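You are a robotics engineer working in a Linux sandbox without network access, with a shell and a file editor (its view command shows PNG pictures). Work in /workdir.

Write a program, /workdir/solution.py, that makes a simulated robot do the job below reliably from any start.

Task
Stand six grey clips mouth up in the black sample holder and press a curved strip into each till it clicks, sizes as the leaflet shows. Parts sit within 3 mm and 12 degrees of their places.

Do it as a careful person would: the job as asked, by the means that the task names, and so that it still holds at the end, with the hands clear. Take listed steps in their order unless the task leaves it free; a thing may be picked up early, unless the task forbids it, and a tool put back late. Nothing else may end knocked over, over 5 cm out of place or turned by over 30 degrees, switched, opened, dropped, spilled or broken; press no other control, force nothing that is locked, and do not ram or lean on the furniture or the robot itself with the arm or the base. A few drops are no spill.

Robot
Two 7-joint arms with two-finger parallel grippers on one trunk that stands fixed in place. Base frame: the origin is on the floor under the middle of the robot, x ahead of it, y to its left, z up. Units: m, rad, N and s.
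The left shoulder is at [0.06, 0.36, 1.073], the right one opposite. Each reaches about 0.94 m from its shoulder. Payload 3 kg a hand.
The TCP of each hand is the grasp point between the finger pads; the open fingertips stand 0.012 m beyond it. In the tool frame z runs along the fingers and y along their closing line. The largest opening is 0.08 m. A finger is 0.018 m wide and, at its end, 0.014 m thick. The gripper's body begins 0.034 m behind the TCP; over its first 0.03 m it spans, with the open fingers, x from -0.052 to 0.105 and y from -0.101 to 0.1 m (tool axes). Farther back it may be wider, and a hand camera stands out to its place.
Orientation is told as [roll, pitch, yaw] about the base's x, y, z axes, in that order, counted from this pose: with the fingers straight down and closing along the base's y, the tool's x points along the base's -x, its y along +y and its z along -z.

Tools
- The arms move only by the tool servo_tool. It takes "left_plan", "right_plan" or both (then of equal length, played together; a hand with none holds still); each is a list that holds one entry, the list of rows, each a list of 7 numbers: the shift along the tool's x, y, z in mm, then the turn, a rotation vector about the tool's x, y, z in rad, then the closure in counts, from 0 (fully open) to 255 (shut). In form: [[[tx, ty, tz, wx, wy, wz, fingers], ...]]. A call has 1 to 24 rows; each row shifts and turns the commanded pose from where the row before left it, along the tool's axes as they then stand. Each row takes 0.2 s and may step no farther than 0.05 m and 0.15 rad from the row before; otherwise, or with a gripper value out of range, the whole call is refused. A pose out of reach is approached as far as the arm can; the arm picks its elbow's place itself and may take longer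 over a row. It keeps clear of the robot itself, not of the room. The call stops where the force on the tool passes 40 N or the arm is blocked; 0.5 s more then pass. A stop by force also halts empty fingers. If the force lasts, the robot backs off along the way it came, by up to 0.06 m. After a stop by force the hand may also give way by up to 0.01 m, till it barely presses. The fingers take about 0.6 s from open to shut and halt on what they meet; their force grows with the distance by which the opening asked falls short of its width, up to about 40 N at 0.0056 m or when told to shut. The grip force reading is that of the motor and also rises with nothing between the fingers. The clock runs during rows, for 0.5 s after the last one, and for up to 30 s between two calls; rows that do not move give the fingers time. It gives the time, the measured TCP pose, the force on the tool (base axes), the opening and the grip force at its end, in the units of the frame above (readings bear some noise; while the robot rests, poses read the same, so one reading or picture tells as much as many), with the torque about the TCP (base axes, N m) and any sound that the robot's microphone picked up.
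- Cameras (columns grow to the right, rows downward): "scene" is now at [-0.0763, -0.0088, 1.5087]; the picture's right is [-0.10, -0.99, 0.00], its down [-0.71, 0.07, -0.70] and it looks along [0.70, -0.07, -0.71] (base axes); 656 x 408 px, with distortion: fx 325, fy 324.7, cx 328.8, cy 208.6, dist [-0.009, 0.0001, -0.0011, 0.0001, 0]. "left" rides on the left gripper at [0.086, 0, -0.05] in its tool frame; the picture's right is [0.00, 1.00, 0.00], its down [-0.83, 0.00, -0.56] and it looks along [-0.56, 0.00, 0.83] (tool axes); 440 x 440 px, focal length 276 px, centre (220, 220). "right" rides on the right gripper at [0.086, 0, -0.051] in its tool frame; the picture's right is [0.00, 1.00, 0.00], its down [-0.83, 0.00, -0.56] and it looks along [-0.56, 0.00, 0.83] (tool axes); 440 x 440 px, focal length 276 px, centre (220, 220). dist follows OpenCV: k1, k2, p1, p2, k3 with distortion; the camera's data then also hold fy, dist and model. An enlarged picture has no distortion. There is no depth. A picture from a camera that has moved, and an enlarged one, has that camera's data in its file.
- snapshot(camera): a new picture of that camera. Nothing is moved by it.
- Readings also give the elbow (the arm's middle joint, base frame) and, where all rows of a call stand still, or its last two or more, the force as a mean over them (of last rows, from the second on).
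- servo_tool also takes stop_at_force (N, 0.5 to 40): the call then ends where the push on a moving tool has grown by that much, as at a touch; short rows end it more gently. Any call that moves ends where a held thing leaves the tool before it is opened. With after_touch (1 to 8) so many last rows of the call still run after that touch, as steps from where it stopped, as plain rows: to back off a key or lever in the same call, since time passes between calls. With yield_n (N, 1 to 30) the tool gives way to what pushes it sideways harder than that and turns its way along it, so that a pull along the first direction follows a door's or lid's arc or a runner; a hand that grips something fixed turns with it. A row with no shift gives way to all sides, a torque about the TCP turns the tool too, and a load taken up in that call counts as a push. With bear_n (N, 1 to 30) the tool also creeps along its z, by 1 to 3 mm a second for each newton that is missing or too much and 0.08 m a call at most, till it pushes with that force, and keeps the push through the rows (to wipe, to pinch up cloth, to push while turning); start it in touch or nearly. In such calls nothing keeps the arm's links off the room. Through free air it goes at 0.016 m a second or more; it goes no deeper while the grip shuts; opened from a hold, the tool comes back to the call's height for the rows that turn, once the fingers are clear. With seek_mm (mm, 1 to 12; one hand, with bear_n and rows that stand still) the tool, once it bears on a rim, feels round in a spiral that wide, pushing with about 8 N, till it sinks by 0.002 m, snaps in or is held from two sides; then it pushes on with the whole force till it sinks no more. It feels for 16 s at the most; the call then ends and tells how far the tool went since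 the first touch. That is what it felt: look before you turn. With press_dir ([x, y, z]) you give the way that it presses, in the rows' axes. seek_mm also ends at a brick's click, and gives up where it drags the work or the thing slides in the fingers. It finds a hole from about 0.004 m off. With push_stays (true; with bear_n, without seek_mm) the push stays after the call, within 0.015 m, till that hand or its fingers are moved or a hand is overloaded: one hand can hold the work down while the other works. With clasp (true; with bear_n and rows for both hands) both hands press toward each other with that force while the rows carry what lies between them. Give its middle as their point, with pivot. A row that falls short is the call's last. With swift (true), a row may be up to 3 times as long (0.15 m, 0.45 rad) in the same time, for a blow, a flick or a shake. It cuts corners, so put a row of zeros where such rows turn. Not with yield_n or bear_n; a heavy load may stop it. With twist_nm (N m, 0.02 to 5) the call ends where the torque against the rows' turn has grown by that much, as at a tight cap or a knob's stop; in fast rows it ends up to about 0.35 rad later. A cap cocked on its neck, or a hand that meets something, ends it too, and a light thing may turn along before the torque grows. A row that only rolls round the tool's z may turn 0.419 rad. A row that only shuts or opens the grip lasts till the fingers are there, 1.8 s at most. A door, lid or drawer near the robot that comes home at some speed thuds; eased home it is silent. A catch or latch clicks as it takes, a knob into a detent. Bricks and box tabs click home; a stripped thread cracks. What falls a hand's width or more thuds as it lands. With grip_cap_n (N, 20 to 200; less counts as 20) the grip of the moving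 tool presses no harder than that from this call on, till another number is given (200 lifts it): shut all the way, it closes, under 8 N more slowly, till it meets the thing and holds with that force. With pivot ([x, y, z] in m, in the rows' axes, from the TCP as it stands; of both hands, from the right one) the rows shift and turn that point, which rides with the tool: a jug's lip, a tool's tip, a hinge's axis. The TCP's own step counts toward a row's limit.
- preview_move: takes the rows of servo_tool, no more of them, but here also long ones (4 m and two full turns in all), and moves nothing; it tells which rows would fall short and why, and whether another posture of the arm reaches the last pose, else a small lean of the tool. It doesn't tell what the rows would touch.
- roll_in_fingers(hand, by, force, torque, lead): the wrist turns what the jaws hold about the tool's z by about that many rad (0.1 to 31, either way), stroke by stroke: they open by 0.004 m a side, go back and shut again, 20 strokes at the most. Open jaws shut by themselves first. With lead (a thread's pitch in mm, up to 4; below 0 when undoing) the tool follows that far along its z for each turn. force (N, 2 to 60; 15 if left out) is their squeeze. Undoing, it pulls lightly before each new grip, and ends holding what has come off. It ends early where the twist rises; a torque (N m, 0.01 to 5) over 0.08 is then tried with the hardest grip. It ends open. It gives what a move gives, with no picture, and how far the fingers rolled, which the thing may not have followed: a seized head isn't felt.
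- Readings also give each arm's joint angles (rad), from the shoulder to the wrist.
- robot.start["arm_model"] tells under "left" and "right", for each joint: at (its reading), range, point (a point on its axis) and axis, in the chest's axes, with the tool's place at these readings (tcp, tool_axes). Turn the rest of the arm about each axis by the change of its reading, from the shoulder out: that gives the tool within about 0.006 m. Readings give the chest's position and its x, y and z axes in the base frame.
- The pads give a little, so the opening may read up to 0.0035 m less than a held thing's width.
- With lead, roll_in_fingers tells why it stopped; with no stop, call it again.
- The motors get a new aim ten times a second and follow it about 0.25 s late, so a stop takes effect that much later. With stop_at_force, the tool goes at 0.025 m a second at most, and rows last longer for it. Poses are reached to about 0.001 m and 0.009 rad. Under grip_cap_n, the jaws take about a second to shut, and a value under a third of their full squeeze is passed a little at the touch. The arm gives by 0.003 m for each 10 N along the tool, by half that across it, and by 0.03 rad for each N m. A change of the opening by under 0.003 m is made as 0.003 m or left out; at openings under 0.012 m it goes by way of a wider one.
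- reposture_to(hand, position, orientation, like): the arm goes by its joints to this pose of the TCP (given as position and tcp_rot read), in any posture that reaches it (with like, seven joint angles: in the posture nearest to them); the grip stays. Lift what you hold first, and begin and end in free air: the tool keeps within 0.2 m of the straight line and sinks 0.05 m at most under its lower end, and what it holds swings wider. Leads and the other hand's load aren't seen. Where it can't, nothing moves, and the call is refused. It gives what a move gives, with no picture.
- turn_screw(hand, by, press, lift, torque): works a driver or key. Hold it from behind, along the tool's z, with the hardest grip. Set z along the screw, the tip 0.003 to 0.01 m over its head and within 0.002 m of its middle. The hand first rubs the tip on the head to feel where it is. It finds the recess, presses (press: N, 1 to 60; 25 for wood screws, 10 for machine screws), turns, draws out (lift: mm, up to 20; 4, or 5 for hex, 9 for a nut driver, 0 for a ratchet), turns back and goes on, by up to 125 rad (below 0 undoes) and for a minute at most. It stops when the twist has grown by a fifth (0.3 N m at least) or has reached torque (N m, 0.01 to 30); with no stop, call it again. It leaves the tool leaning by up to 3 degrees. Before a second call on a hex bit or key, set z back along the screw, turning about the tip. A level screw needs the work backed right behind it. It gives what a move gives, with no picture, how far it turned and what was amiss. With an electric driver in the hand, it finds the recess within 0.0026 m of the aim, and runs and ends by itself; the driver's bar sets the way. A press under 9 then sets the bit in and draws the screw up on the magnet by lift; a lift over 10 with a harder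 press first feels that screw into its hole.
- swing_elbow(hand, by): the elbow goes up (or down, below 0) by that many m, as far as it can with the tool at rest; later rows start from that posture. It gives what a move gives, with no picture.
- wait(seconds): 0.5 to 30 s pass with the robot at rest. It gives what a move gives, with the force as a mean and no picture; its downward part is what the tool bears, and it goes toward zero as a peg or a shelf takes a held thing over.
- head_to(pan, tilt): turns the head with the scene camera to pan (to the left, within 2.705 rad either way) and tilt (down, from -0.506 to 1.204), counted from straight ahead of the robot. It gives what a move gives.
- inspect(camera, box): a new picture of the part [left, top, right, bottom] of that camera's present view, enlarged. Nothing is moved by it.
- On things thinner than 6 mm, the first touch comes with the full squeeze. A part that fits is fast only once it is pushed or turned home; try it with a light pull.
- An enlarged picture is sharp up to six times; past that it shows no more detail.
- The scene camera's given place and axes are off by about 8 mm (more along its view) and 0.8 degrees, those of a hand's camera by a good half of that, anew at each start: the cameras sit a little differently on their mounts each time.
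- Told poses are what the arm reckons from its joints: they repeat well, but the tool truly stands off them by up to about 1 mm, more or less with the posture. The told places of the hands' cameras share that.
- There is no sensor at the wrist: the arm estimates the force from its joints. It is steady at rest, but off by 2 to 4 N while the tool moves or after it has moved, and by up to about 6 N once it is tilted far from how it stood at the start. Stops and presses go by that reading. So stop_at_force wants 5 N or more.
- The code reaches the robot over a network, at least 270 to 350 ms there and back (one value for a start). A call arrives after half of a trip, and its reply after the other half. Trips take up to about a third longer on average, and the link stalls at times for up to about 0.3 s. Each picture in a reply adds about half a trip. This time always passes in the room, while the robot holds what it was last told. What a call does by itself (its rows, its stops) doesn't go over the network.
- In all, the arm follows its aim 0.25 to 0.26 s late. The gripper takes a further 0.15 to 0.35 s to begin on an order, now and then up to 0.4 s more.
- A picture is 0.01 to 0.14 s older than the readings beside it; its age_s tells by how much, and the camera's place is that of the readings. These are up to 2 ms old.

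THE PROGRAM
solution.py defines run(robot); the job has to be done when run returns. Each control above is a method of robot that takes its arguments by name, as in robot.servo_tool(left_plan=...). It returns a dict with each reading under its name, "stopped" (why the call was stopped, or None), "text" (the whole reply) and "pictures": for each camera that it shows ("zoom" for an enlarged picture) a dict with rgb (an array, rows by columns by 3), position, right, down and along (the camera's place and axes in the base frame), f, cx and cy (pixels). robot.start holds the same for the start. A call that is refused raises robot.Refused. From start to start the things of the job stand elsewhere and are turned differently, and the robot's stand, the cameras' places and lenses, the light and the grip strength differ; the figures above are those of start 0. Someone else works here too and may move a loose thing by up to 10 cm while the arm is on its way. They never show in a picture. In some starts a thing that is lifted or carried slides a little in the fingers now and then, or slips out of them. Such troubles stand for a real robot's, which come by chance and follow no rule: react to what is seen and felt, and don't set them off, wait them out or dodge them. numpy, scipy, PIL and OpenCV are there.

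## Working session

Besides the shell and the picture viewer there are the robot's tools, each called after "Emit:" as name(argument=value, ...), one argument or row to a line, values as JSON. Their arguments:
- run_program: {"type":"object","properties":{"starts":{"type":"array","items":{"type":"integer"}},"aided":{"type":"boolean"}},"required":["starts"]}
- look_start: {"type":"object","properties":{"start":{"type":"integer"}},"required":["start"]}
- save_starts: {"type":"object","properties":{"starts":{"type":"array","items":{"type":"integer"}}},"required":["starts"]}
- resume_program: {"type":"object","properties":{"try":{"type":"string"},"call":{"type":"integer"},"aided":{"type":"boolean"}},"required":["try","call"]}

Start 0 reads:
time: 0.0
left_position: [0.501, 0.1147, 1.047]
left_tcp_rot: [0.0, 0.0, 0.0]
left_ft_force: [0.0, 0.0, 0.0]
left_wrist_torque: [0.0, 0.0, 0.0]
left_width: 0.0801
left_finger_force: 0.1
left_joint angles: [0.414, -0.101, 0.093, 2.251, 0.01, 0.99, 0.499]
left_elbow: [0.1029, 0.333, 1.3961]
right_position: [0.5255, -0.3682, 1.0521]
right_tcp_rot: [-0.002, 0.0, 0.002]
right_ft_force: [0.0, 0.0, 0.0]
right_wrist_torque: [0.0, 0.0, 0.0]
right_width: 0.0801
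right_finger_force: 0.1
right_joint angles: [-0.014, -0.222, -0.002, 2.368, -0.002, 0.995, -0.017]
right_elbow: [0.071, -0.3601, 1.3989]
chest position: [-0.0001, -0.0, 1.073]
chest axes: [[1.0, 0.0, 0.0], [0.0, 1.0, 0.0], [0.0, 0.0, 1.0]]
head pan, tilt: [-0.099, 0.796]
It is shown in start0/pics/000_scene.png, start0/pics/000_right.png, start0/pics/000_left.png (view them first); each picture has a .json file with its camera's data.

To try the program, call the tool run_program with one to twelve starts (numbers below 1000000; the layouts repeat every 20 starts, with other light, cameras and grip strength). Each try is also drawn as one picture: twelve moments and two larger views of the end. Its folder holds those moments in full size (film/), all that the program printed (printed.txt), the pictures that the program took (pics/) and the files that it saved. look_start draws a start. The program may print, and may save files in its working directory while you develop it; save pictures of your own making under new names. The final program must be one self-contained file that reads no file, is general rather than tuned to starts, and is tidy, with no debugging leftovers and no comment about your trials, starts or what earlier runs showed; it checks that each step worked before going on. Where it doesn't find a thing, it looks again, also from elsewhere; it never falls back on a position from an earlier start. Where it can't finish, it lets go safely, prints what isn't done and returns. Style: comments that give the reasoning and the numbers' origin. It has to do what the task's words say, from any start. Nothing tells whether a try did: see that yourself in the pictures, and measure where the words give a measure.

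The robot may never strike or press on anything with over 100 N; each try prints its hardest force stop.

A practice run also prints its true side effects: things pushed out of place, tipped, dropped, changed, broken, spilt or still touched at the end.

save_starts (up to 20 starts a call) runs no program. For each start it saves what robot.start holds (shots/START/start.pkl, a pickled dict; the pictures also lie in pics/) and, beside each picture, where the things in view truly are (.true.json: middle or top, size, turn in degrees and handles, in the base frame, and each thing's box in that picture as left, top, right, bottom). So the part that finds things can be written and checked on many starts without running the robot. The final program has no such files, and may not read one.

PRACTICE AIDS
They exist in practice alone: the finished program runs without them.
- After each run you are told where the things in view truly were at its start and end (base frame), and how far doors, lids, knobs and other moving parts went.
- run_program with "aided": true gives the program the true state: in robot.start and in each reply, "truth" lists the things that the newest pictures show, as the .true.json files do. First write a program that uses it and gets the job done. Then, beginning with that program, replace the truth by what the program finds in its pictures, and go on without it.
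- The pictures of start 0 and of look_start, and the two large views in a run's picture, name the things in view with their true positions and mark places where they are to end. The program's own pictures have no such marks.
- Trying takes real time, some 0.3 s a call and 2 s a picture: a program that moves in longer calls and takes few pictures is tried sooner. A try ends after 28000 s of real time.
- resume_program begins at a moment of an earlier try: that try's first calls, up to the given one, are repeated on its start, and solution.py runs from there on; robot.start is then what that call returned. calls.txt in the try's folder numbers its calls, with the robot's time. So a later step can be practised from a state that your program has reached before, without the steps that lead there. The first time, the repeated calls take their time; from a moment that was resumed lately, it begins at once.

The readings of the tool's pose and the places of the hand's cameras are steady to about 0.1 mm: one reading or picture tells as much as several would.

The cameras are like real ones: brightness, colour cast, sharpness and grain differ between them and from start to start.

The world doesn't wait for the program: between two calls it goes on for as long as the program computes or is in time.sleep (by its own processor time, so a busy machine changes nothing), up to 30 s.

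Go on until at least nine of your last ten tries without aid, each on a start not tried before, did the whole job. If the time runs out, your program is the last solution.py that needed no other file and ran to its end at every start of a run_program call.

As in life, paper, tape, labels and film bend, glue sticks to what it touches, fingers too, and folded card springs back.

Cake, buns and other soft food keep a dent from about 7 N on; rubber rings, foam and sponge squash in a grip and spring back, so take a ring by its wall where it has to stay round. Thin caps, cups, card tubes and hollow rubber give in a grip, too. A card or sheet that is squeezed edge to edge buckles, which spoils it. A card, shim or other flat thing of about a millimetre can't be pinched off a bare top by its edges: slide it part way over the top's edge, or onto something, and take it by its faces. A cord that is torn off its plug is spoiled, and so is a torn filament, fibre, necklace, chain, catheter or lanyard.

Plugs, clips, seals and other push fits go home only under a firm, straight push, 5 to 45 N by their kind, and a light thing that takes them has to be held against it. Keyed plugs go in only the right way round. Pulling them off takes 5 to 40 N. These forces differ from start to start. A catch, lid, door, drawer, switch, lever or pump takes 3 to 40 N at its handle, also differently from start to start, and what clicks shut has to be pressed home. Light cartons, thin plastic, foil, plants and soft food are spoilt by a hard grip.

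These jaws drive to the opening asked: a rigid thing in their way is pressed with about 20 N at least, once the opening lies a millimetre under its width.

```bash
cd /workdir; ls -laR . | head -50; cat start0/pics/*.json; nproc; free -g; python3 -V
```

```text
.:
total 16
drwxr-xr-x  4 agent agent 4096 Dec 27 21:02 .
drwxr-xr-x 22 root  root  4096 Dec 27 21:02 ..
drwxr-xr-x  2 agent agent 4096 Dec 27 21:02 pics
drwxr-xr-x  3 agent agent 4096 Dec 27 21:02 start0

./pics:
total 8
drwxr-xr-x 2 agent agent 4096 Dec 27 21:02 .
drwxr-xr-x 4 agent agent 4096 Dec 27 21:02 ..

./start0:
total 12
drwxr-xr-x 3 agent agent 4096 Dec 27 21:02 .
drwxr-xr-x 4 agent agent 4096 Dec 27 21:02 ..
drwxr-xr-x 2 agent agent 4096 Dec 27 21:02 pics

./start0/pics:
total 1004
drwxr-xr-x 2 agent agent   4096 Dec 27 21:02 .
drwxr-xr-x 3 agent agent   4096 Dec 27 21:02 ..
-rw-r--r-- 1 agent agent    195 Jan  1  1970 000_left.json
-rw-r--r-- 1 agent agent 299623 Jan  1  1970 000_left.png
-rw-r--r-- 1 agent agent    197 Jan  1  1970 000_right.json
-rw-r--r-- 1 agent agent 284881 Jan  1  1970 000_right.png
-rw-r--r-- 1 agent agent    277 Jan  1  1970 000_scene.json
-rw-r--r-- 1 agent agent 413804 Jan  1  1970 000_scene.png
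{"position": [0.4158, 0.115, 1.0973], "right": [-0.0002, 1.0, 0.0008], "down": [0.8257, -0.0002, 0.5642], "along": [0.5642, 0.0008, -0.8257], "f": 275.9, "cx": 220.0, "cy": 220.0, "age_s": 0.117}{"position": [0.4391, -0.3673, 1.1027], "right": [-0.0016, 1.0, -0.0008], "down": [0.8261, 0.0018, 0.5636], "along": [0.5636, 0.0002, -0.8261], "f": 275.9, "cx": 220.0, "cy": 220.0, "age_s": 0.116}{"position": [-0.0763, -0.0088, 1.5087], "right": [-0.1002, -0.995, 0.0], "down": [-0.7104, 0.0715, -0.7002], "along": [0.6967, -0.0701, -0.714], "f": 325.0, "cx": 328.8, "cy": 208.6, "fy": 324.7, "dist": [-0.009, 0.0001, -0.0011, 0.0001, 0], "model": "radial", "age_s": 0.116}2
               total        used        free      shared  buff/cache   available
Mem:               3           0           3           0           0           3
Swap:              0           0           0
Python 3.13.15
```

View /workdir/start0/pics/000_scene.png

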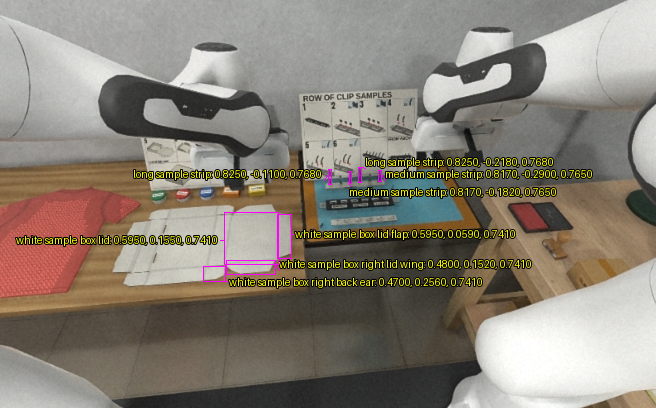

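View /workdir/start0/pics/000_right.png

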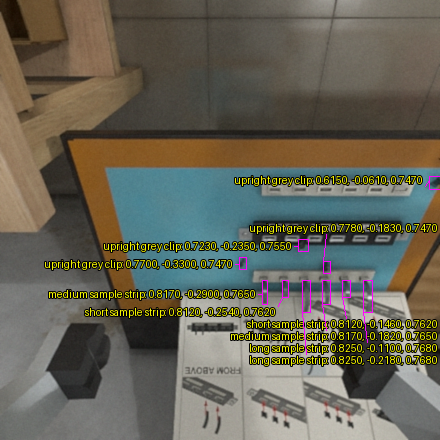

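View /workdir/start0/pics/000_left.png

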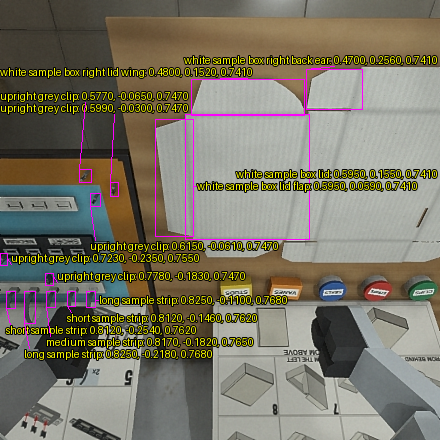

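Emit:
save_starts(
  starts=[0,1,2,3,4,5,6,7,8,9,10,11,12,13,14,15,16,17,18,19],
)

```text
shots/0: start.pkl, pics/000_scene.true.json, pics/000_right.true.json, pics/000_left.true.json
shots/1: start.pkl, pics/000_scene.true.json, pics/000_right.true.json, pics/000_left.true.json
shots/2: start.pkl, pics/000_scene.true.json, pics/000_right.true.json, pics/000_left.true.json
shots/3: start.pkl, pics/000_scene.true.json, pics/000_right.true.json, pics/000_left.true.json
shots/4: start.pkl, pics/000_scene.true.json, pics/000_right.true.json, pics/000_left.true.json
shots/5: start.pkl, pics/000_scene.true.json, pics/000_right.true.json, pics/000_left.true.json
shots/6: start.pkl, pics/000_scene.true.json, pics/000_right.true.json, pics/000_left.true.json
shots/7: start.pkl, pics/000_scene.true.json, pics/000_right.true.json, pics/000_left.true.json
shots/8: start.pkl, pics/000_scene.true.json, pics/000_right.true.json, pics/000_left.true.json
shots/9: start.pkl, pics/000_scene.true.json, pics/000_right.true.json, pics/000_left.true.json
shots/10: start.pkl, pics/000_scene.true.json, pics/000_right.true.json, pics/000_left.true.json
shots/11: start.pkl, pics/000_scene.true.json, pics/000_right.true.json, pics/000_left.true.json
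shots/12: start.pkl, pics/000_scene.true.json, pics/000_right.true.json, pics/000_left.true.json
shots/13: start.pkl, pics/000_scene.true.json, pics/000_right.true.json, pics/000_left.true.json
shots/14: start.pkl, pics/000_scene.true.json, pics/000_right.true.json, pics/000_left.true.json
shots/15: start.pkl, pics/000_scene.true.json, pics/000_right.true.json, pics/000_left.true.json
shots/16: start.pkl, pics/000_scene.true.json, pics/000_right.true.json, pics/000_left.true.json
shots/17: start.pkl, pics/000_scene.true.json, pics/000_right.true.json, pics/000_left.true.json
shots/18: start.pkl, pics/000_scene.true.json, pics/000_right.true.json, pics/000_left.true.json
shots/19: start.pkl, pics/000_scene.true.json, pics/000_right.true.json, pics/000_left.true.json
```

Emit:
look_start(
  start=1,
)

```text
time: 0.0
left_position: [0.4073, 0.0491, 1.0462]
left_tcp_rot: [0.0, 0.0, 0.0]
left_ft_force: [0.0, 0.0, 0.0]
left_wrist_torque: [0.0, 0.0, 0.0]
left_width: 0.08
left_finger_force: 0.0
left_joint angles: [0.611, -0.215, 0.115, 2.377, 0.03, 0.979, 0.707]
left_elbow: [0.0649, 0.3451, 1.3991]
right_position: [0.5696, -0.3753, 1.0343]
right_tcp_rot: [0.0, 0.0, 0.002]
right_ft_force: [0.0, 0.0, 0.0]
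right_wrist_torque: [0.0, 0.0, 0.0]
right_width: 0.08
right_finger_force: 0.0
right_joint angles: [-0.04, -0.072, 0.009, 2.253, 0.0, 0.96, -0.031]
right_elbow: [0.1201, -0.362, 1.394]
chest position: [0.0, 0.0002, 1.0729]
chest axes: [[1.0, 0.0004, 0.0], [-0.0004, 1.0, 0.0], [0.0, 0.0, 1.0]]
head pan, tilt: [-0.176, 0.813]
pictures: runs/002_start1/pics/000_scene.png, runs/002_start1/pics/000_right.png, runs/002_start1/pics/000_left.png
```

```bash
cd /workdir; ls -R shots/0; cat shots/0/pics/000_right.true.json; echo; python3 -c "
import pickle
d=pickle.load(open('shots/0/start.pkl','rb'))
for k,v in d.items():
    if k!='pictures': print(k, repr(v)[:3000])
for k,v in d['pictures'].items():
    print(k, {a:(b if a!='rgb' else b.shape) for a,b in v.items()})
"
```

```text
shots/0:
pics
start.pkl

shots/0/pics:
000_left.json
000_left.png
000_left.true.json
000_right.json
000_right.png
000_right.true.json
000_scene.json
000_scene.png
000_scene.true.json
{"time_s": 0.0, "things": [{"name": "upright grey clip", "centre": [0.615, -0.061, 0.747], "size": [0.014, 0.004, 0.014], "yaw": -35.0, "tilt": 0, "foot_top_z": [0.74, 0.754], "box": [429, 176, 440, 189]}, {"name": "upright grey clip", "centre": [0.778, -0.183, 0.747], "size": [0.014, 0.004, 0.014], "yaw": 175.0, "tilt": 0, "foot_top_z": [0.74, 0.754], "box": [323, 261, 330, 273]}, {"name": "upright grey clip", "centre": [0.77, -0.33, 0.747], "size": [0.014, 0.004, 0.014], "yaw": 154.0, "tilt": 0, "foot_top_z": [0.74, 0.754], "box": [239, 257, 246, 269]}, {"name": "upright grey clip", "centre": [0.723, -0.235, 0.755], "size": [0.014, 0.004, 0.014], "yaw": 146.0, "tilt": 0, "foot_top_z": [0.748, 0.762], "box": [298, 239, 308, 251]}, {"name": "upright grey clip", "centre": [0.599, -0.03, 0.747], "size": [0.014, 0.004, 0.014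], "yaw": -23.0, "tilt": 0, "foot_top_z": [0.74, 0.754]}, {"name": "upright grey clip", "centre": [0.577, -0.065, 0.747], "size": [0.014, 0.004, 0.014], "yaw": 138.0, "tilt": 0, "foot_top_z": [0.74, 0.754]}, {"name": "short sample strip", "centre": [0.812, -0.254, 0.762], "size": [0.007, 0.014, 0.033], "yaw": -90.0, "tilt": 3, "foot_top_z": [0.745, 0.779], "box": [282, 280, 288, 297]}, {"name": "short sample strip", "centre": [0.812, -0.146, 0.762], "size": [0.007, 0.014, 0.033], "yaw": -90.0, "tilt": 3, "foot_top_z": [0.745, 0.779], "box": [342, 280, 350, 297]}, {"name": "medium sample strip", "centre": [0.817, -0.29, 0.765], "size": [0.007, 0.024, 0.04], "yaw": -90.0, "tilt": 3, "foot_top_z": [0.745, 0.786], "box": [262, 280, 267, 304]}, {"name": "medium sample strip", "centre": [0.817, -0.182, 0.765], "size": [0.007, 0.024, 0.04], "yaw": -90.0, "tilt": 3, "foot_top_z": [0.745, 0.786], "box": [322, 280, 330, 304]}, {"name": "long sample strip", "centre": [0.825, -0.11, 0.768], "size": [0.007, 0.039, 0.047], "yaw": -90.0, "tilt": 3, "foot_top_z": [0.744, 0.793], "box": [363, 280, 372, 312]}, {"name": "long sample strip", "centre": [0.825, -0.218, 0.768], "size": [0.007, 0.039, 0.047], "yaw": -90.0, "tilt": 3, "foot_top_z": [0.744, 0.793], "box": [302, 280, 310, 312]}, {"name": "white sample box right lid wing", "centre": [0.48, 0.152, 0.741], "handles": [[0.466, 0.141, 0.741]], "moves": "turns", "axis": [0.0, 1.0, 0.0], "pivot": [0.498, 0.155, 0.741], "now": 0.0, "shut_open": [90.0, 0.0]}, {"name": "white sample box lid", "centre": [0.595, 0.155, 0.741], "moves": "turns", "axis": [-1.0, 0.0, 0.0], "pivot": [0.595, 0.232, 0.741], "now": 0.0, "shut_open": [90.0, 0.0]}, {"name": "white sample box lid flap", "centre": [0.595, 0.059, 0.741], "handles": [[0.595, 0.047, 0.741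]], "moves": "turns", "axis": [-1.0, 0.0, 0.0], "pivot": [0.595, 0.079, 0.741], "now": 0.0, "shut_open": [90.0, 0.0]}, {"name": "white sample box right back ear", "centre": [0.47, 0.256, 0.741], "handles": [[0.474, 0.236, 0.741]], "moves": "turns", "axis": [-1.0, 0.0, 0.0], "pivot": [0.469, 0.283, 0.741], "now": 0.0, "shut_open": [90.0, 0.0]}]}
stopped None
text 'time: 0.0\nleft_position: [0.501, 0.1147, 1.047]\nleft_tcp_rot: [0.0, 0.0, 0.0]\nleft_ft_force: [0.0, 0.0, 0.0]\nleft_wrist_torque: [0.0, 0.0, 0.0]\nleft_width: 0.0801\nleft_finger_force: 0.1\nleft_joint angles: [0.414, -0.101, 0.093, 2.251, 0.01, 0.99, 0.499]\nleft_elbow: [0.1029, 0.333, 1.3961]\nright_position: [0.5255, -0.3682, 1.0521]\nright_tcp_rot: [-0.002, 0.0, 0.002]\nright_ft_force: [0.0, 0.0, 0.0]\nright_wrist_torque: [0.0, 0.0, 0.0]\nright_width: 0.0801\nright_finger_force: 0.1\nright_joint angles: [-0.014, -0.222, -0.002, 2.368, -0.002, 0.995, -0.017]\nright_elbow: [0.071, -0.3601, 1.3989]\nchest position: [-0.0001, -0.0, 1.073]\nchest axes: [[1.0, 0.0, 0.0], [0.0, 1.0, 0.0], [0.0, 0.0, 1.0]]\nhead pan, tilt: [-0.099, 0.796]'
time 0.0
left_position [0.501, 0.1147, 1.047]
left_tcp_rot [0.0, 0.0, 0.0]
left_ft_force [0.0, 0.0, 0.0]
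left_wrist_torque [0.0, 0.0, 0.0]
left_width 0.0801
left_finger_force 0.1
left_joint angles [0.414, -0.101, 0.093, 2.251, 0.01, 0.99, 0.499]
left_elbow [0.1029, 0.333, 1.3961]
right_position [0.5255, -0.3682, 1.0521]
right_tcp_rot [-0.002, 0.0, 0.002]
right_ft_force [0.0, 0.0, 0.0]
right_wrist_torque [0.0, 0.0, 0.0]
right_width 0.0801
right_finger_force 0.1
right_joint angles [-0.014, -0.222, -0.002, 2.368, -0.002, 0.995, -0.017]
right_elbow [0.071, -0.3601, 1.3989]
chest position [-0.0001, -0.0, 1.073]
chest axes [[1.0, 0.0, 0.0], [0.0, 1.0, 0.0], [0.0, 0.0, 1.0]]
head pan, tilt [-0.099, 0.796]
arm_model {'left': {'at': [0.41347, -0.10123, 0.09268, 2.252, 0.01117, 0.99013, 0.49969], 'range': [[-2.86234, 2.86234], [-1.72788, 1.72788], [-2.86234, 2.86234], [0.10472, 3.03687], [-2.86234, 2.86234], [-0.57596, 3.12414], [-3.64774, 2.07694]], 'point': [[0.06, 0.36, 0.0], [0.06, 0.36, 0.0], [0.0308, 0.3728, 0.3144], [0.1026, 0.333, 0.3227], [0.4237, 0.1567, 0.181], [0.4237, 0.1567, 0.181], [0.501, 0.1146, 0.0741]], 'axis': [[0.0, 0.0, -1.0], [0.4017, 0.9158, 0.0], [0.0925, -0.0406, -0.9949], [0.4843, 0.8748, 0.0093], [-0.734, 0.4005, 0.5485], [0.4789, 0.8778, -0.0001], [-0.0001, 0.0001, 1.0]], 'slides': [False, False, False, False, False, False, False], 'tcp': [0.501, 0.1145, -0.0259], 'tool_axes': [[-1.0, -0.0002, -0.0001], [-0.0002, 1.0, -0.0001], [0.0001, -0.0001, -1.0]]}, 'right': {'at': [-0.01431, -0.22166, -0.00227, 2.36911, -0.00227, 0.99501, -0.01676], 'range': [[-2.86234, 2.86234], [-1.72788, 1.72788], [-2.86234, 2.86234], [0.10472, 3.03687], [-2.86234, 2.86234], [-0.57596, 3.12414], [-3.64774, 2.07694]], 'point': [[0.06, -0.36, 0.0], [0.06, -0.36, 0.0], [-0.0095, -0.359, 0.3083], [0.071, -0.3603, 0.3264], [0.4378, -0.3663, 0.1862], [0.4378, -0.3663, 0.1862], [0.5257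, -0.3678, 0.0791]], 'axis': [[0.0, 0.0, 1.0], [0.0142, 0.9999, 0.0], [-0.2199, 0.0031, 0.9755], [0.0164, 0.9999, 0.0005], [0.8382, -0.0135, -0.5452], [0.0152, 0.9999, -0.0013], [-0.0008, -0.0013, -1.0]], 'slides': [False, False, False, False, False, False, False], 'tcp': [0.5256, -0.3679, -0.0209], 'tool_axes': [[-1.0, -0.0016, 0.0008], [-0.0016, 1.0, -0.0013], [-0.0008, -0.0013, -1.0]]}}
scene {'position': array([-0.0763, -0.0088,  1.5087]), 'right': array([-0.1002, -0.995 ,  0.    ]), 'down': array([-0.7104,  0.0715, -0.7002]), 'along': array([ 0.6967, -0.0701, -0.714 ]), 'f': 325.0, 'cx': 328.8, 'cy': 208.6, 'fy': 324.7, 'dist': array([-0.009 ,  0.0001, -0.0011,  0.0001,  0.    ]), 'model': 'radial', 'age_s': 0.116, 'rgb': (408, 656, 3)}
right {'position': array([ 0.4391, -0.3673,  1.1027]), 'right': array([-1.6e-03,  1.0e+00, -8.0e-04]), 'down': array([0.8261, 0.0018, 0.5636]), 'along': array([ 5.636e-01,  2.000e-04, -8.261e-01]), 'f': 275.9, 'cx': 220.0, 'cy': 220.0, 'age_s': 0.116, 'rgb': (440, 440, 3)}
left {'position': array([0.4158, 0.115 , 1.0973]), 'right': array([-2.e-04,  1.e+00,  8.e-04]), 'down': array([ 8.257e-01, -2.000e-04,  5.642e-01]), 'along': array([ 5.642e-01,  8.000e-04, -8.257e-01]), 'f': 275.9, 'cx': 220.0, 'cy': 220.0, 'age_s': 0.117, 'rgb': (440, 440, 3)}
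```

```bash
cd /workdir; cat shots/0/pics/000_scene.true.json; echo; cat shots/0/pics/000_left.true.json
```

```text
{"time_s": 0.0, "things": [{"name": "upright grey clip", "centre": [0.615, -0.061, 0.747], "size": [0.014, 0.004, 0.014], "yaw": -35.0, "tilt": 0, "foot_top_z": [0.74, 0.754]}, {"name": "upright grey clip", "centre": [0.778, -0.183, 0.747], "size": [0.014, 0.004, 0.014], "yaw": 175.0, "tilt": 0, "foot_top_z": [0.74, 0.754]}, {"name": "upright grey clip", "centre": [0.77, -0.33, 0.747], "size": [0.014, 0.004, 0.014], "yaw": 154.0, "tilt": 0, "foot_top_z": [0.74, 0.754]}, {"name": "upright grey clip", "centre": [0.723, -0.235, 0.755], "size": [0.014, 0.004, 0.014], "yaw": 146.0, "tilt": 0, "foot_top_z": [0.748, 0.762]}, {"name": "upright grey clip", "centre": [0.599, -0.03, 0.747], "size": [0.014, 0.004, 0.014], "yaw": -23.0, "tilt": 0, "foot_top_z": [0.74, 0.754]}, {"name": "upright grey clip", "centre": [0.577, -0.065, 0.747], "size": [0.014, 0.004, 0.014], "yaw": 138.0, "tilt": 0, "foot_top_z": [0.74, 0.754]}, {"name": "short sample strip", "centre": [0.812, -0.254, 0.762], "size": [0.007, 0.014, 0.033], "yaw": -90.0, "tilt": 3, "foot_top_z": [0.745, 0.779]}, {"name": "short sample strip", "centre": [0.812, -0.146, 0.762], "size": [0.007, 0.014, 0.033], "yaw": -90.0, "tilt": 3, "foot_top_z": [0.745, 0.779]}, {"name": "medium sample strip", "centre": [0.817, -0.29, 0.765], "size": [0.007, 0.024, 0.04], "yaw": -90.0, "tilt": 3, "foot_top_z": [0.745, 0.786], "box": [378, 170, 381, 181]}, {"name": "medium sample strip", "centre": [0.817, -0.182, 0.765], "size": [0.007, 0.024, 0.04], "yaw": -90.0, "tilt": 3, "foot_top_z": [0.745, 0.786], "box": [349, 171, 351, 183]}, {"name": "long sample strip", "centre": [0.825, -0.11, 0.768], "size": [0.007, 0.039, 0.047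], "yaw": -90.0, "tilt": 3, "foot_top_z": [0.744, 0.793], "box": [328, 169, 331, 184]}, {"name": "long sample strip", "centre": [0.825, -0.218, 0.768], "size": [0.007, 0.039, 0.047], "yaw": -90.0, "tilt": 3, "foot_top_z": [0.744, 0.793], "box": [358, 167, 361, 182]}, {"name": "white sample box right lid wing", "centre": [0.48, 0.152, 0.741], "handles": [[0.466, 0.141, 0.741]], "moves": "turns", "axis": [0.0, 1.0, 0.0], "pivot": [0.498, 0.155, 0.741], "now": 0.0, "shut_open": [90.0, 0.0], "box": [226, 260, 275, 274]}, {"name": "white sample box lid", "centre": [0.595, 0.155, 0.741], "moves": "turns", "axis": [-1.0, 0.0, 0.0], "pivot": [0.595, 0.232, 0.741], "now": 0.0, "shut_open": [90.0, 0.0], "box": [224, 212, 278, 264]}, {"name": "white sample box lid flap", "centre": [0.595, 0.059, 0.741], "handles": [[0.595, 0.047, 0.741]], "moves": "turns", "axis": [-1.0, 0.0, 0.0], "pivot": [0.595, 0.079, 0.741], "now": 0.0, "shut_open": [90.0, 0.0], "box": [277, 214, 291, 258]}, {"name": "white sample box right back ear", "centre": [0.47, 0.256, 0.741], "handles": [[0.474, 0.236, 0.741]], "moves": "turns", "axis": [-1.0, 0.0, 0.0], "pivot": [0.469, 0.283, 0.741], "now": 0.0, "shut_open": [90.0, 0.0], "box": [203, 266, 225, 281]}]}
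{"time_s": 0.0, "things": [{"name": "upright grey clip", "centre": [0.615, -0.061, 0.747], "size": [0.014, 0.004, 0.014], "yaw": -35.0, "tilt": 0, "foot_top_z": [0.74, 0.754], "box": [90, 193, 100, 206]}, {"name": "upright grey clip", "centre": [0.778, -0.183, 0.747], "size": [0.014, 0.004, 0.014], "yaw": 175.0, "tilt": 0, "foot_top_z": [0.74, 0.754], "box": [45, 273, 53, 285]}, {"name": "upright grey clip", "centre": [0.77, -0.33, 0.747], "size": [0.014, 0.004, 0.014], "yaw": 154.0, "tilt": 0, "foot_top_z": [0.74, 0.754]}, {"name": "upright grey clip", "centre": [0.723, -0.235, 0.755], "size": [0.014, 0.004, 0.014], "yaw": 146.0, "tilt": 0, "foot_top_z": [0.748, 0.762], "box": [0, 253, 7, 265]}, {"name": "upright grey clip", "centre": [0.599, -0.03, 0.747], "size": [0.014, 0.004, 0.014], "yaw": -23.0, "tilt": 0, "foot_top_z": [0.74, 0.754], "box": [110, 182, 118, 196]}, {"name": "upright grey clip", "centre": [0.577, -0.065, 0.747], "size": [0.014, 0.004, 0.014], "yaw": 138.0, "tilt": 0, "foot_top_z": [0.74, 0.754], "box": [79, 169, 91, 182]}, {"name": "short sample strip", "centre": [0.812, -0.254, 0.762], "size": [0.007, 0.014, 0.033], "yaw": -90.0, "tilt": 3, "foot_top_z": [0.745, 0.779], "box": [6, 291, 15, 308]}, {"name": "short sample strip", "centre": [0.812, -0.146, 0.762], "size": [0.007, 0.014, 0.033], "yaw": -90.0, "tilt": 3, "foot_top_z": [0.745, 0.779], "box": [67, 291, 75, 306]}, {"name": "medium sample strip", "centre": [0.817, -0.29, 0.765], "size": [0.007, 0.024, 0.04], "yaw": -90.0, "tilt": 3, "foot_top_z": [0.745, 0.786]}, {"name": "medium sample strip", "centre": [0.817, -0.182, 0.765], "size": [0.007, 0.024, 0.04], "yaw": -90.0, "tilt": 3, "foot_top_z": [0.745, 0.786], "box": [46, 291, 55, 307]}, {"name": "long sample strip", "centre": [0.825, -0.11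, 0.768], "size": [0.007, 0.039, 0.047], "yaw": -90.0, "tilt": 3, "foot_top_z": [0.744, 0.793], "box": [86, 291, 95, 307]}, {"name": "long sample strip", "centre": [0.825, -0.218, 0.768], "size": [0.007, 0.039, 0.047], "yaw": -90.0, "tilt": 3, "foot_top_z": [0.744, 0.793], "box": [24, 291, 35, 323]}, {"name": "white sample box right lid wing", "centre": [0.48, 0.152, 0.741], "handles": [[0.466, 0.141, 0.741]], "moves": "turns", "axis": [0.0, 1.0, 0.0], "pivot": [0.498, 0.155, 0.741], "now": 0.0, "shut_open": [90.0, 0.0], "box": [191, 79, 304, 115]}, {"name": "white sample box lid", "centre": [0.595, 0.155, 0.741], "moves": "turns", "axis": [-1.0, 0.0, 0.0], "pivot": [0.595, 0.232, 0.741], "now": 0.0, "shut_open": [90.0, 0.0], "box": [185, 114, 309, 239]}, {"name": "white sample box lid flap", "centre": [0.595, 0.059, 0.741], "handles": [[0.595, 0.047, 0.741]], "moves": "turns", "axis": [-1.0, 0.0, 0.0], "pivot": [0.595, 0.079, 0.741], "now": 0.0, "shut_open": [90.0, 0.0], "box": [155, 119, 193, 236]}, {"name": "white sample box right back ear", "centre": [0.47, 0.256, 0.741], "handles": [[0.474, 0.236, 0.741]], "moves": "turns", "axis": [-1.0, 0.0, 0.0], "pivot": [0.469, 0.283, 0.741], "now": 0.0, "shut_open": [90.0, 0.0], "box": [306, 69, 362, 109]}]}
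```

```bash
cd /workdir; cat > t1.py <<'E'
import pickle, json, numpy as np, cv2
ims=[]
for s in range(20):
    d=pickle.load(open(f'shots/{s}/start.pkl','rb'))
    t=json.load(open(f'shots/{s}/pics/000_scene.true.json'))
    print('---',s,d['left_position'],d['right_position'],d['head pan, tilt'], d['chest position'])
    for th in t['things']:
        if 'clip' in th['name'] or 'strip' in th['name']:
            print('   ',th['name'],th['centre'],th['size'],th['yaw'],th['tilt'],th['foot_top_z'])
    ims.append(d['pictures']['scene']['rgb'])
for k in range(0,20,6):
    sub=ims[k:k+6]
    while len(sub)<6: sub.append(np.zeros_like(ims[0]))
    m=np.vstack([np.hstack(sub[i:i+2]) for i in (0,2,4)])
    cv2.imwrite(f'pics/scenes{k}.png',m[...,::-1])
E
python3 t1.py | head -130
```

```text
--- 0 [0.501, 0.1147, 1.047] [0.5255, -0.3682, 1.0521] [-0.099, 0.796] [-0.0001, -0.0, 1.073]
    upright grey clip [0.615, -0.061, 0.747] [0.014, 0.004, 0.014] -35.0 0 [0.74, 0.754]
    upright grey clip [0.778, -0.183, 0.747] [0.014, 0.004, 0.014] 175.0 0 [0.74, 0.754]
    upright grey clip [0.77, -0.33, 0.747] [0.014, 0.004, 0.014] 154.0 0 [0.74, 0.754]
    upright grey clip [0.723, -0.235, 0.755] [0.014, 0.004, 0.014] 146.0 0 [0.748, 0.762]
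    upright grey clip [0.599, -0.03, 0.747] [0.014, 0.004, 0.014] -23.0 0 [0.74, 0.754]
    upright grey clip [0.577, -0.065, 0.747] [0.014, 0.004, 0.014] 138.0 0 [0.74, 0.754]
    short sample strip [0.812, -0.254, 0.762] [0.007, 0.014, 0.033] -90.0 3 [0.745, 0.779]
    short sample strip [0.812, -0.146, 0.762] [0.007, 0.014, 0.033] -90.0 3 [0.745, 0.779]
    medium sample strip [0.817, -0.29, 0.765] [0.007, 0.024, 0.04] -90.0 3 [0.745, 0.786]
    medium sample strip [0.817, -0.182, 0.765] [0.007, 0.024, 0.04] -90.0 3 [0.745, 0.786]
    long sample strip [0.825, -0.11, 0.768] [0.007, 0.039, 0.047] -90.0 3 [0.744, 0.793]
    long sample strip [0.825, -0.218, 0.768] [0.007, 0.039, 0.047] -90.0 3 [0.744, 0.793]
--- 1 [0.4073, 0.0491, 1.0462] [0.5696, -0.3753, 1.0343] [-0.176, 0.813] [0.0, 0.0002, 1.0729]
    upright grey clip [0.608, -0.306, 0.747] [0.014, 0.004, 0.014] 47.0 0 [0.74, 0.754]
    upright grey clip [0.682, -0.133, 0.747] [0.014, 0.004, 0.014] 25.0 0 [0.74, 0.754]
    upright grey clip [0.481, -0.199, 0.747] [0.014, 0.004, 0.014] 143.0 0 [0.74, 0.754]
    upright grey clip [0.667, -0.252, 0.747] [0.014, 0.004, 0.014] -56.0 0 [0.74, 0.754]
    upright grey clip [0.68, 0.046, 0.747] [0.014, 0.004, 0.014] -153.0 0 [0.74, 0.754]
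    upright grey clip [0.548, -0.111, 0.747] [0.014, 0.004, 0.014] -151.0 0 [0.74, 0.754]
    short sample strip [0.712, -0.154, 0.762] [0.007, 0.014, 0.033] -90.0 3 [0.745, 0.779]
    short sample strip [0.712, -0.046, 0.762] [0.007, 0.014, 0.033] -90.0 3 [0.745, 0.779]
    medium sample strip [0.717, -0.19, 0.765] [0.007, 0.024, 0.04] -90.0 3 [0.745, 0.786]
    medium sample strip [0.717, -0.082, 0.765] [0.007, 0.024, 0.04] -90.0 3 [0.745, 0.786]
    long sample strip [0.725, -0.01, 0.768] [0.007, 0.039, 0.047] -90.0 3 [0.744, 0.793]
    long sample strip [0.725, -0.118, 0.768] [0.007, 0.039, 0.047] -90.0 3 [0.744, 0.793]
--- 2 [0.5091, 0.1026, 1.0207] [0.5268, -0.3523, 1.0191] [-0.168, 0.785] [0.0, -0.0001, 1.0732]
    upright grey clip [0.579, 0.019, 0.747] [0.014, 0.004, 0.014] 180.0 0 [0.74, 0.754]
    upright grey clip [0.575, -0.317, 0.747] [0.014, 0.004, 0.014] -142.0 0 [0.74, 0.754]
    upright grey clip [0.711, -0.371, 0.747] [0.014, 0.004, 0.014] 24.0 0 [0.74, 0.754]
    upright grey clip [0.691, -0.057, 0.742] [0.014, 0.004, 0.014] -90.0 90 [0.74, 0.744]
    upright grey clip [0.691, -0.139, 0.742] [0.014, 0.004, 0.014] 74.0 90 [0.74, 0.744]
    upright grey clip [0.714, -0.16, 0.747] [0.014, 0.004, 0.014] 38.0 0 [0.74, 0.754]
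    short sample strip [0.762, -0.204, 0.762] [0.007, 0.014, 0.033] -90.0 3 [0.745, 0.779]
    short sample strip [0.762, -0.096, 0.762] [0.007, 0.014, 0.033] -90.0 3 [0.745, 0.779]
    medium sample strip [0.767, -0.24, 0.765] [0.007, 0.024, 0.04] -90.0 3 [0.745, 0.786]
    medium sample strip [0.767, -0.132, 0.765] [0.007, 0.024, 0.04] -90.0 3 [0.745, 0.786]
    long sample strip [0.775, -0.06, 0.768] [0.007, 0.039, 0.047] -90.0 3 [0.744, 0.793]
    long sample strip [0.775, -0.168, 0.768] [0.007, 0.039, 0.047] -90.0 3 [0.744, 0.793]
--- 3 [0.5292, 0.2109, 1.0278] [0.5168, -0.2777, 0.9817] [-0.295, 0.59] [-0.0001, 0.0002, 1.0729]
    upright grey clip [0.76, -0.111, 0.747] [0.014, 0.004, 0.014] 128.0 0 [0.74, 0.754]
    upright grey clip [0.742, 0.03, 0.747] [0.014, 0.004, 0.014] 104.0 0 [0.74, 0.754]
    upright grey clip [0.588, -0.142, 0.747] [0.014, 0.004, 0.014] -149.0 0 [0.74, 0.754]
    upright grey clip [0.637, 0.043, 0.747] [0.014, 0.004, 0.014] -107.0 0 [0.74, 0.754]
    upright grey clip [0.664, -0.252, 0.747] [0.014, 0.004, 0.014] -57.0 0 [0.74, 0.754]
    upright grey clip [0.8, -0.24, 0.747] [0.014, 0.004, 0.014] 100.0 0 [0.74, 0.754]
    short sample strip [0.812, -0.154, 0.762] [0.007, 0.014, 0.033] -90.0 3 [0.745, 0.779]
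    short sample strip [0.812, -0.046, 0.762] [0.007, 0.014, 0.033] -90.0 3 [0.745, 0.779]
    medium sample strip [0.817, -0.19, 0.765] [0.007, 0.024, 0.04] -90.0 3 [0.745, 0.786]
    medium sample strip [0.817, -0.082, 0.765] [0.007, 0.024, 0.04] -90.0 3 [0.745, 0.786]
    long sample strip [0.825, -0.01, 0.768] [0.007, 0.039, 0.047] -90.0 3 [0.744, 0.793]
    long sample strip [0.825, -0.118, 0.768] [0.007, 0.039, 0.047] -90.0 3 [0.744, 0.793]
--- 4 [0.568, 0.146, 1.0462] [0.4346, -0.3153, 1.0623] [-0.045, 0.855] [0.0001, -0.0002, 1.073]
    upright grey clip [0.469, 0.055, 0.747] [0.014, 0.004, 0.014] 71.0 0 [0.74, 0.754]
    upright grey clip [0.657, 0.008, 0.747] [0.014, 0.004, 0.014] 92.0 0 [0.74, 0.754]
    upright grey clip [0.468, -0.144, 0.747] [0.014, 0.004, 0.014] -61.0 0 [0.74, 0.754]
    upright grey clip [0.594, -0.322, 0.747] [0.014, 0.004, 0.014] -75.0 0 [0.74, 0.754]
    upright grey clip [0.655, -0.259, 0.747] [0.014, 0.004, 0.014] -169.0 0 [0.74, 0.754]
    upright grey clip [0.623, 0.022, 0.748] [0.014, 0.004, 0.014] 27.0 74 [0.743, 0.753]
    short sample strip [0.712, -0.154, 0.762] [0.007, 0.014, 0.033] -90.0 3 [0.745, 0.779]
    short sample strip [0.712, -0.046, 0.762] [0.007, 0.014, 0.033] -90.0 3 [0.745, 0.779]
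    medium sample strip [0.717, -0.19, 0.765] [0.007, 0.024, 0.04] -90.0 3 [0.745, 0.786]
    medium sample strip [0.717, -0.082, 0.765] [0.007, 0.024, 0.04] -90.0 3 [0.745, 0.786]
    long sample strip [0.725, -0.01, 0.768] [0.007, 0.039, 0.047] -90.0 3 [0.744, 0.793]
    long sample strip [0.725, -0.118, 0.768] [0.007, 0.039, 0.047] -90.0 3 [0.744, 0.793]
--- 5 [0.4979, 0.136, 1.0427] [0.5846, -0.3202, 1.0834] [-0.054, 0.873] [-0.0001, -0.0, 1.0729]
    upright grey clip [0.62, -0.087, 0.747] [0.014, 0.004, 0.014] -73.0 0 [0.74, 0.754]
    upright grey clip [0.575, -0.157, 0.755] [0.014, 0.004, 0.014] 78.0 0 [0.748, 0.762]
    upright grey clip [0.604, 0.061, 0.747] [0.014, 0.004, 0.014] -5.0 0 [0.74, 0.754]
    upright grey clip [0.575, -0.104, 0.755] [0.014, 0.004, 0.014] 147.0 0 [0.748, 0.762]
    upright grey clip [0.642, -0.313, 0.747] [0.014, 0.004, 0.014] 100.0 0 [0.74, 0.754]
    upright grey clip [0.428, 0.009, 0.747] [0.014, 0.004, 0.014] 79.0 0 [0.74, 0.754]
    short sample strip [0.662, -0.154, 0.762] [0.007, 0.014, 0.033] -90.0 3 [0.745, 0.779]
    short sample strip [0.662, -0.046, 0.762] [0.007, 0.014, 0.033] -90.0 3 [0.745, 0.779]
    medium sample strip [0.667, -0.19, 0.765] [0.007, 0.024, 0.04] -90.0 3 [0.745, 0.786]
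    medium sample strip [0.667, -0.082, 0.765] [0.007, 0.024, 0.04] -90.0 3 [0.745, 0.786]
    long sample strip [0.675, -0.01, 0.768] [0.007, 0.039, 0.047] -90.0 3 [0.744, 0.793]
    long sample strip [0.675, -0.118, 0.768] [0.007, 0.039, 0.047] -90.0 3 [0.744, 0.793]
--- 6 [0.6378, -0.0019, 1.0532] [0.4689, -0.3897, 1.0356] [-0.19, 0.855] [0.0001, 0.0001, 1.073]
    upright grey clip [0.584, -0.359, 0.747] [0.014, 0.004, 0.014] 78.0 0 [0.74, 0.754]
    upright grey clip [0.589, -0.189, 0.742] [0.014, 0.004, 0.014] -104.0 90 [0.74, 0.744]
    upright grey clip [0.615, -0.113, 0.747] [0.014, 0.004, 0.014] -50.0 0 [0.74, 0.754]
    upright grey clip [0.608, -0.276, 0.747] [0.014, 0.004, 0.014] -39.0 0 [0.74, 0.754]
    upright grey clip [0.428, -0.202, 0.747] [0.014, 0.004, 0.014] -51.0 0 [0.74, 0.754]
    upright grey clip [0.506, -0.199, 0.747] [0.014, 0.004, 0.014] 69.0 0 [0.74, 0.754]
    short sample strip [0.662, -0.204, 0.762] [0.007, 0.014, 0.033] -90.0 3 [0.745, 0.779]
    short sample strip [0.662, -0.096, 0.762] [0.007, 0.014, 0.033] -90.0 3 [0.745, 0.779]
    medium sample strip [0.667, -0.24, 0.765] [0.007, 0.024, 0.04] -90.0 3 [0.745, 0.786]
    medium sample strip [0.667, -0.132, 0.765] [0.007, 0.024, 0.04] -90.0 3 [0.745, 0.786]
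    long sample strip [0.675, -0.06, 0.768] [0.007, 0.039, 0.047] -90.0 3 [0.744, 0.793]
    long sample strip [0.675, -0.168, 0.768] [0.007, 0.039, 0.047] -90.0 3 [0.744, 0.793]
--- 7 [0.4082, 0.0448, 1.0751] [0.4594, -0.3684, 1.0597] [-0.159, 0.792] [0.0, 0.0001, 1.0731]
    upright grey clip [0.653, -0.1, 0.747] [0.014, 0.004, 0.014] -78.0 0 [0.74, 0.754]
    upright grey clip [0.61, -0.017, 0.747] [0.014, 0.004, 0.014] 109.0 0 [0.74, 0.754]
    upright grey clip [0.55, -0.056, 0.747] [0.014, 0.004, 0.014] 74.0 0 [0.74, 0.754]
    upright grey clip [0.644, -0.361, 0.747] [0.014, 0.004, 0.014] -179.0 0 [0.74, 0.754]
    upright grey clip [0.665, -0.173, 0.747] [0.014, 0.004, 0.014] -155.0 0 [0.74, 0.754]
    upright grey clip [0.655, -0.265, 0.747] [0.014, 0.004, 0.014] 34.0 0 [0.74, 0.754]
    short sample strip [0.712, -0.254, 0.762] [0.007, 0.014, 0.033] -90.0 3 [0.745, 0.779]
    short sample strip [0.712, -0.146, 0.762] [0.007, 0.014, 0.033] -90.0 3 [0.745, 0.779]
    medium sample strip [0.717, -0.29, 0.765] [0.007, 0.024, 0.04] -90.0 3 [0.745, 0.786]
    medium sample strip [0.717, -0.182, 0.765] [0.007, 0.024, 0.04] -90.0 3 [0.745, 0.786]
    long sample strip [0.725, -0.11, 0.768] [0.007, 0.039, 0.047] -90.0 3 [0.744, 0.793]
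    long sample strip [0.725, -0.218, 0.768] [0.007, 0.039, 0.047] -90.0 3 [0.744, 0.793]
--- 8 [0.5377, 0.1245, 1.0474] [0.4504, -0.4081, 0.9913] [-0.297, 0.915] [-0.0002, -0.0, 1.073]
    upright grey clip [0.541, -0.285, 0.747] [0.014, 0.004, 0.014] -68.0 0 [0.74, 0.754]
    upright grey clip [0.599, -0.101, 0.747] [0.014, 0.004, 0.014] -76.0 0 [0.74, 0.754]
    upright grey clip [0.57, 0.005, 0.755] [0.014, 0.004, 0.014] 178.0 0 [0.748, 0.762]
    upright grey clip [0.643, -0.23, 0.747] [0.014, 0.004, 0.014] -172.0 0 [0.74, 0.754]
    upright grey clip [0.506, -0.294, 0.747] [0.014, 0.004, 0.014] -69.0 0 [0.74, 0.754]
    upright grey clip [0.562, -0.133, 0.755] [0.014, 0.004, 0.014] 169.0 0 [0.748, 0.762]
    short sample strip [0.662, -0.154, 0.762] [0.007, 0.014, 0.033] -90.0 3 [0.745, 0.779]
    short sample strip [0.662, -0.046, 0.762] [0.007, 0.014, 0.033] -90.0 3 [0.745, 0.779]
    medium sample strip [0.667, -0.19, 0.765] [0.007, 0.024, 0.04] -90.0 3 [0.745, 0.786]
    medium sample strip [0.667, -0.082, 0.765] [0.007, 0.024, 0.04] -90.0 3 [0.745, 0.786]
    long sample strip [0.675, -0.01, 0.768] [0.007, 0.039, 0.047] -90.0 3 [0.744, 0.793]
    long sample strip [0.675, -0.118, 0.768] [0.007, 0.039, 0.047] -90.0 3 [0.744, 0.793]
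--- 9 [0.505, 0.1483, 1.0652] [0.4219, -0.3304, 0.984] [-0.237, 0.787] [-0.0001, 0.0, 1.073]
    upright grey clip [0.724, -0.023, 0.747] [0.014, 0.004, 0.014] -109.0 0 [0.74, 0.754]
    upright grey clip [0.685, -0.149, 0.747] [0.014, 0.004, 0.014] 108.0 0 [0.74, 0.754]
    upright grey clip [0.68, 0.033, 0.747] [0.014, 0.004, 0.014] 53.0 0 [0.74, 0.754]
    upright grey clip [0.549, -0.231, 0.742] [0.014, 0.004, 0.014] 99.0 90 [0.74, 0.744]
    upright grey clip [0.612, -0.191, 0.747] [0.014, 0.004, 0.014] -165.0 0 [0.74, 0.754]
    upright grey clip [0.729, -0.209, 0.747] [0.014, 0.004, 0.014] -161.0 0 [0.74, 0.754]
    short sample strip [0.762, -0.204, 0.762] [0.007, 0.014, 0.033] -90.0 3 [0.745, 0.779]
    short sample strip [0.762, -0.096, 0.762] [0.007, 0.014, 0.033] -90.0 3 [0.745, 0.779]
    medium sample strip [0.767, -0.24, 0.765] [0.007, 0.024, 0.04] -90.0 3 [0.745, 0.786]
    medium sample strip [0.767, -0.132, 0.765] [0.007, 0.024, 0.04] -90.0 3 [0.745, 0.786]
    long sample strip [0.775, -0.06, 0.768] [0.007, 0.039, 0.047] -90.0 3 [0.744, 0.793]
    long sample strip [0.775, -0.168, 0.768] [0.007, 0.039, 0.047] -90.0 3 [0.744, 0.793]
```

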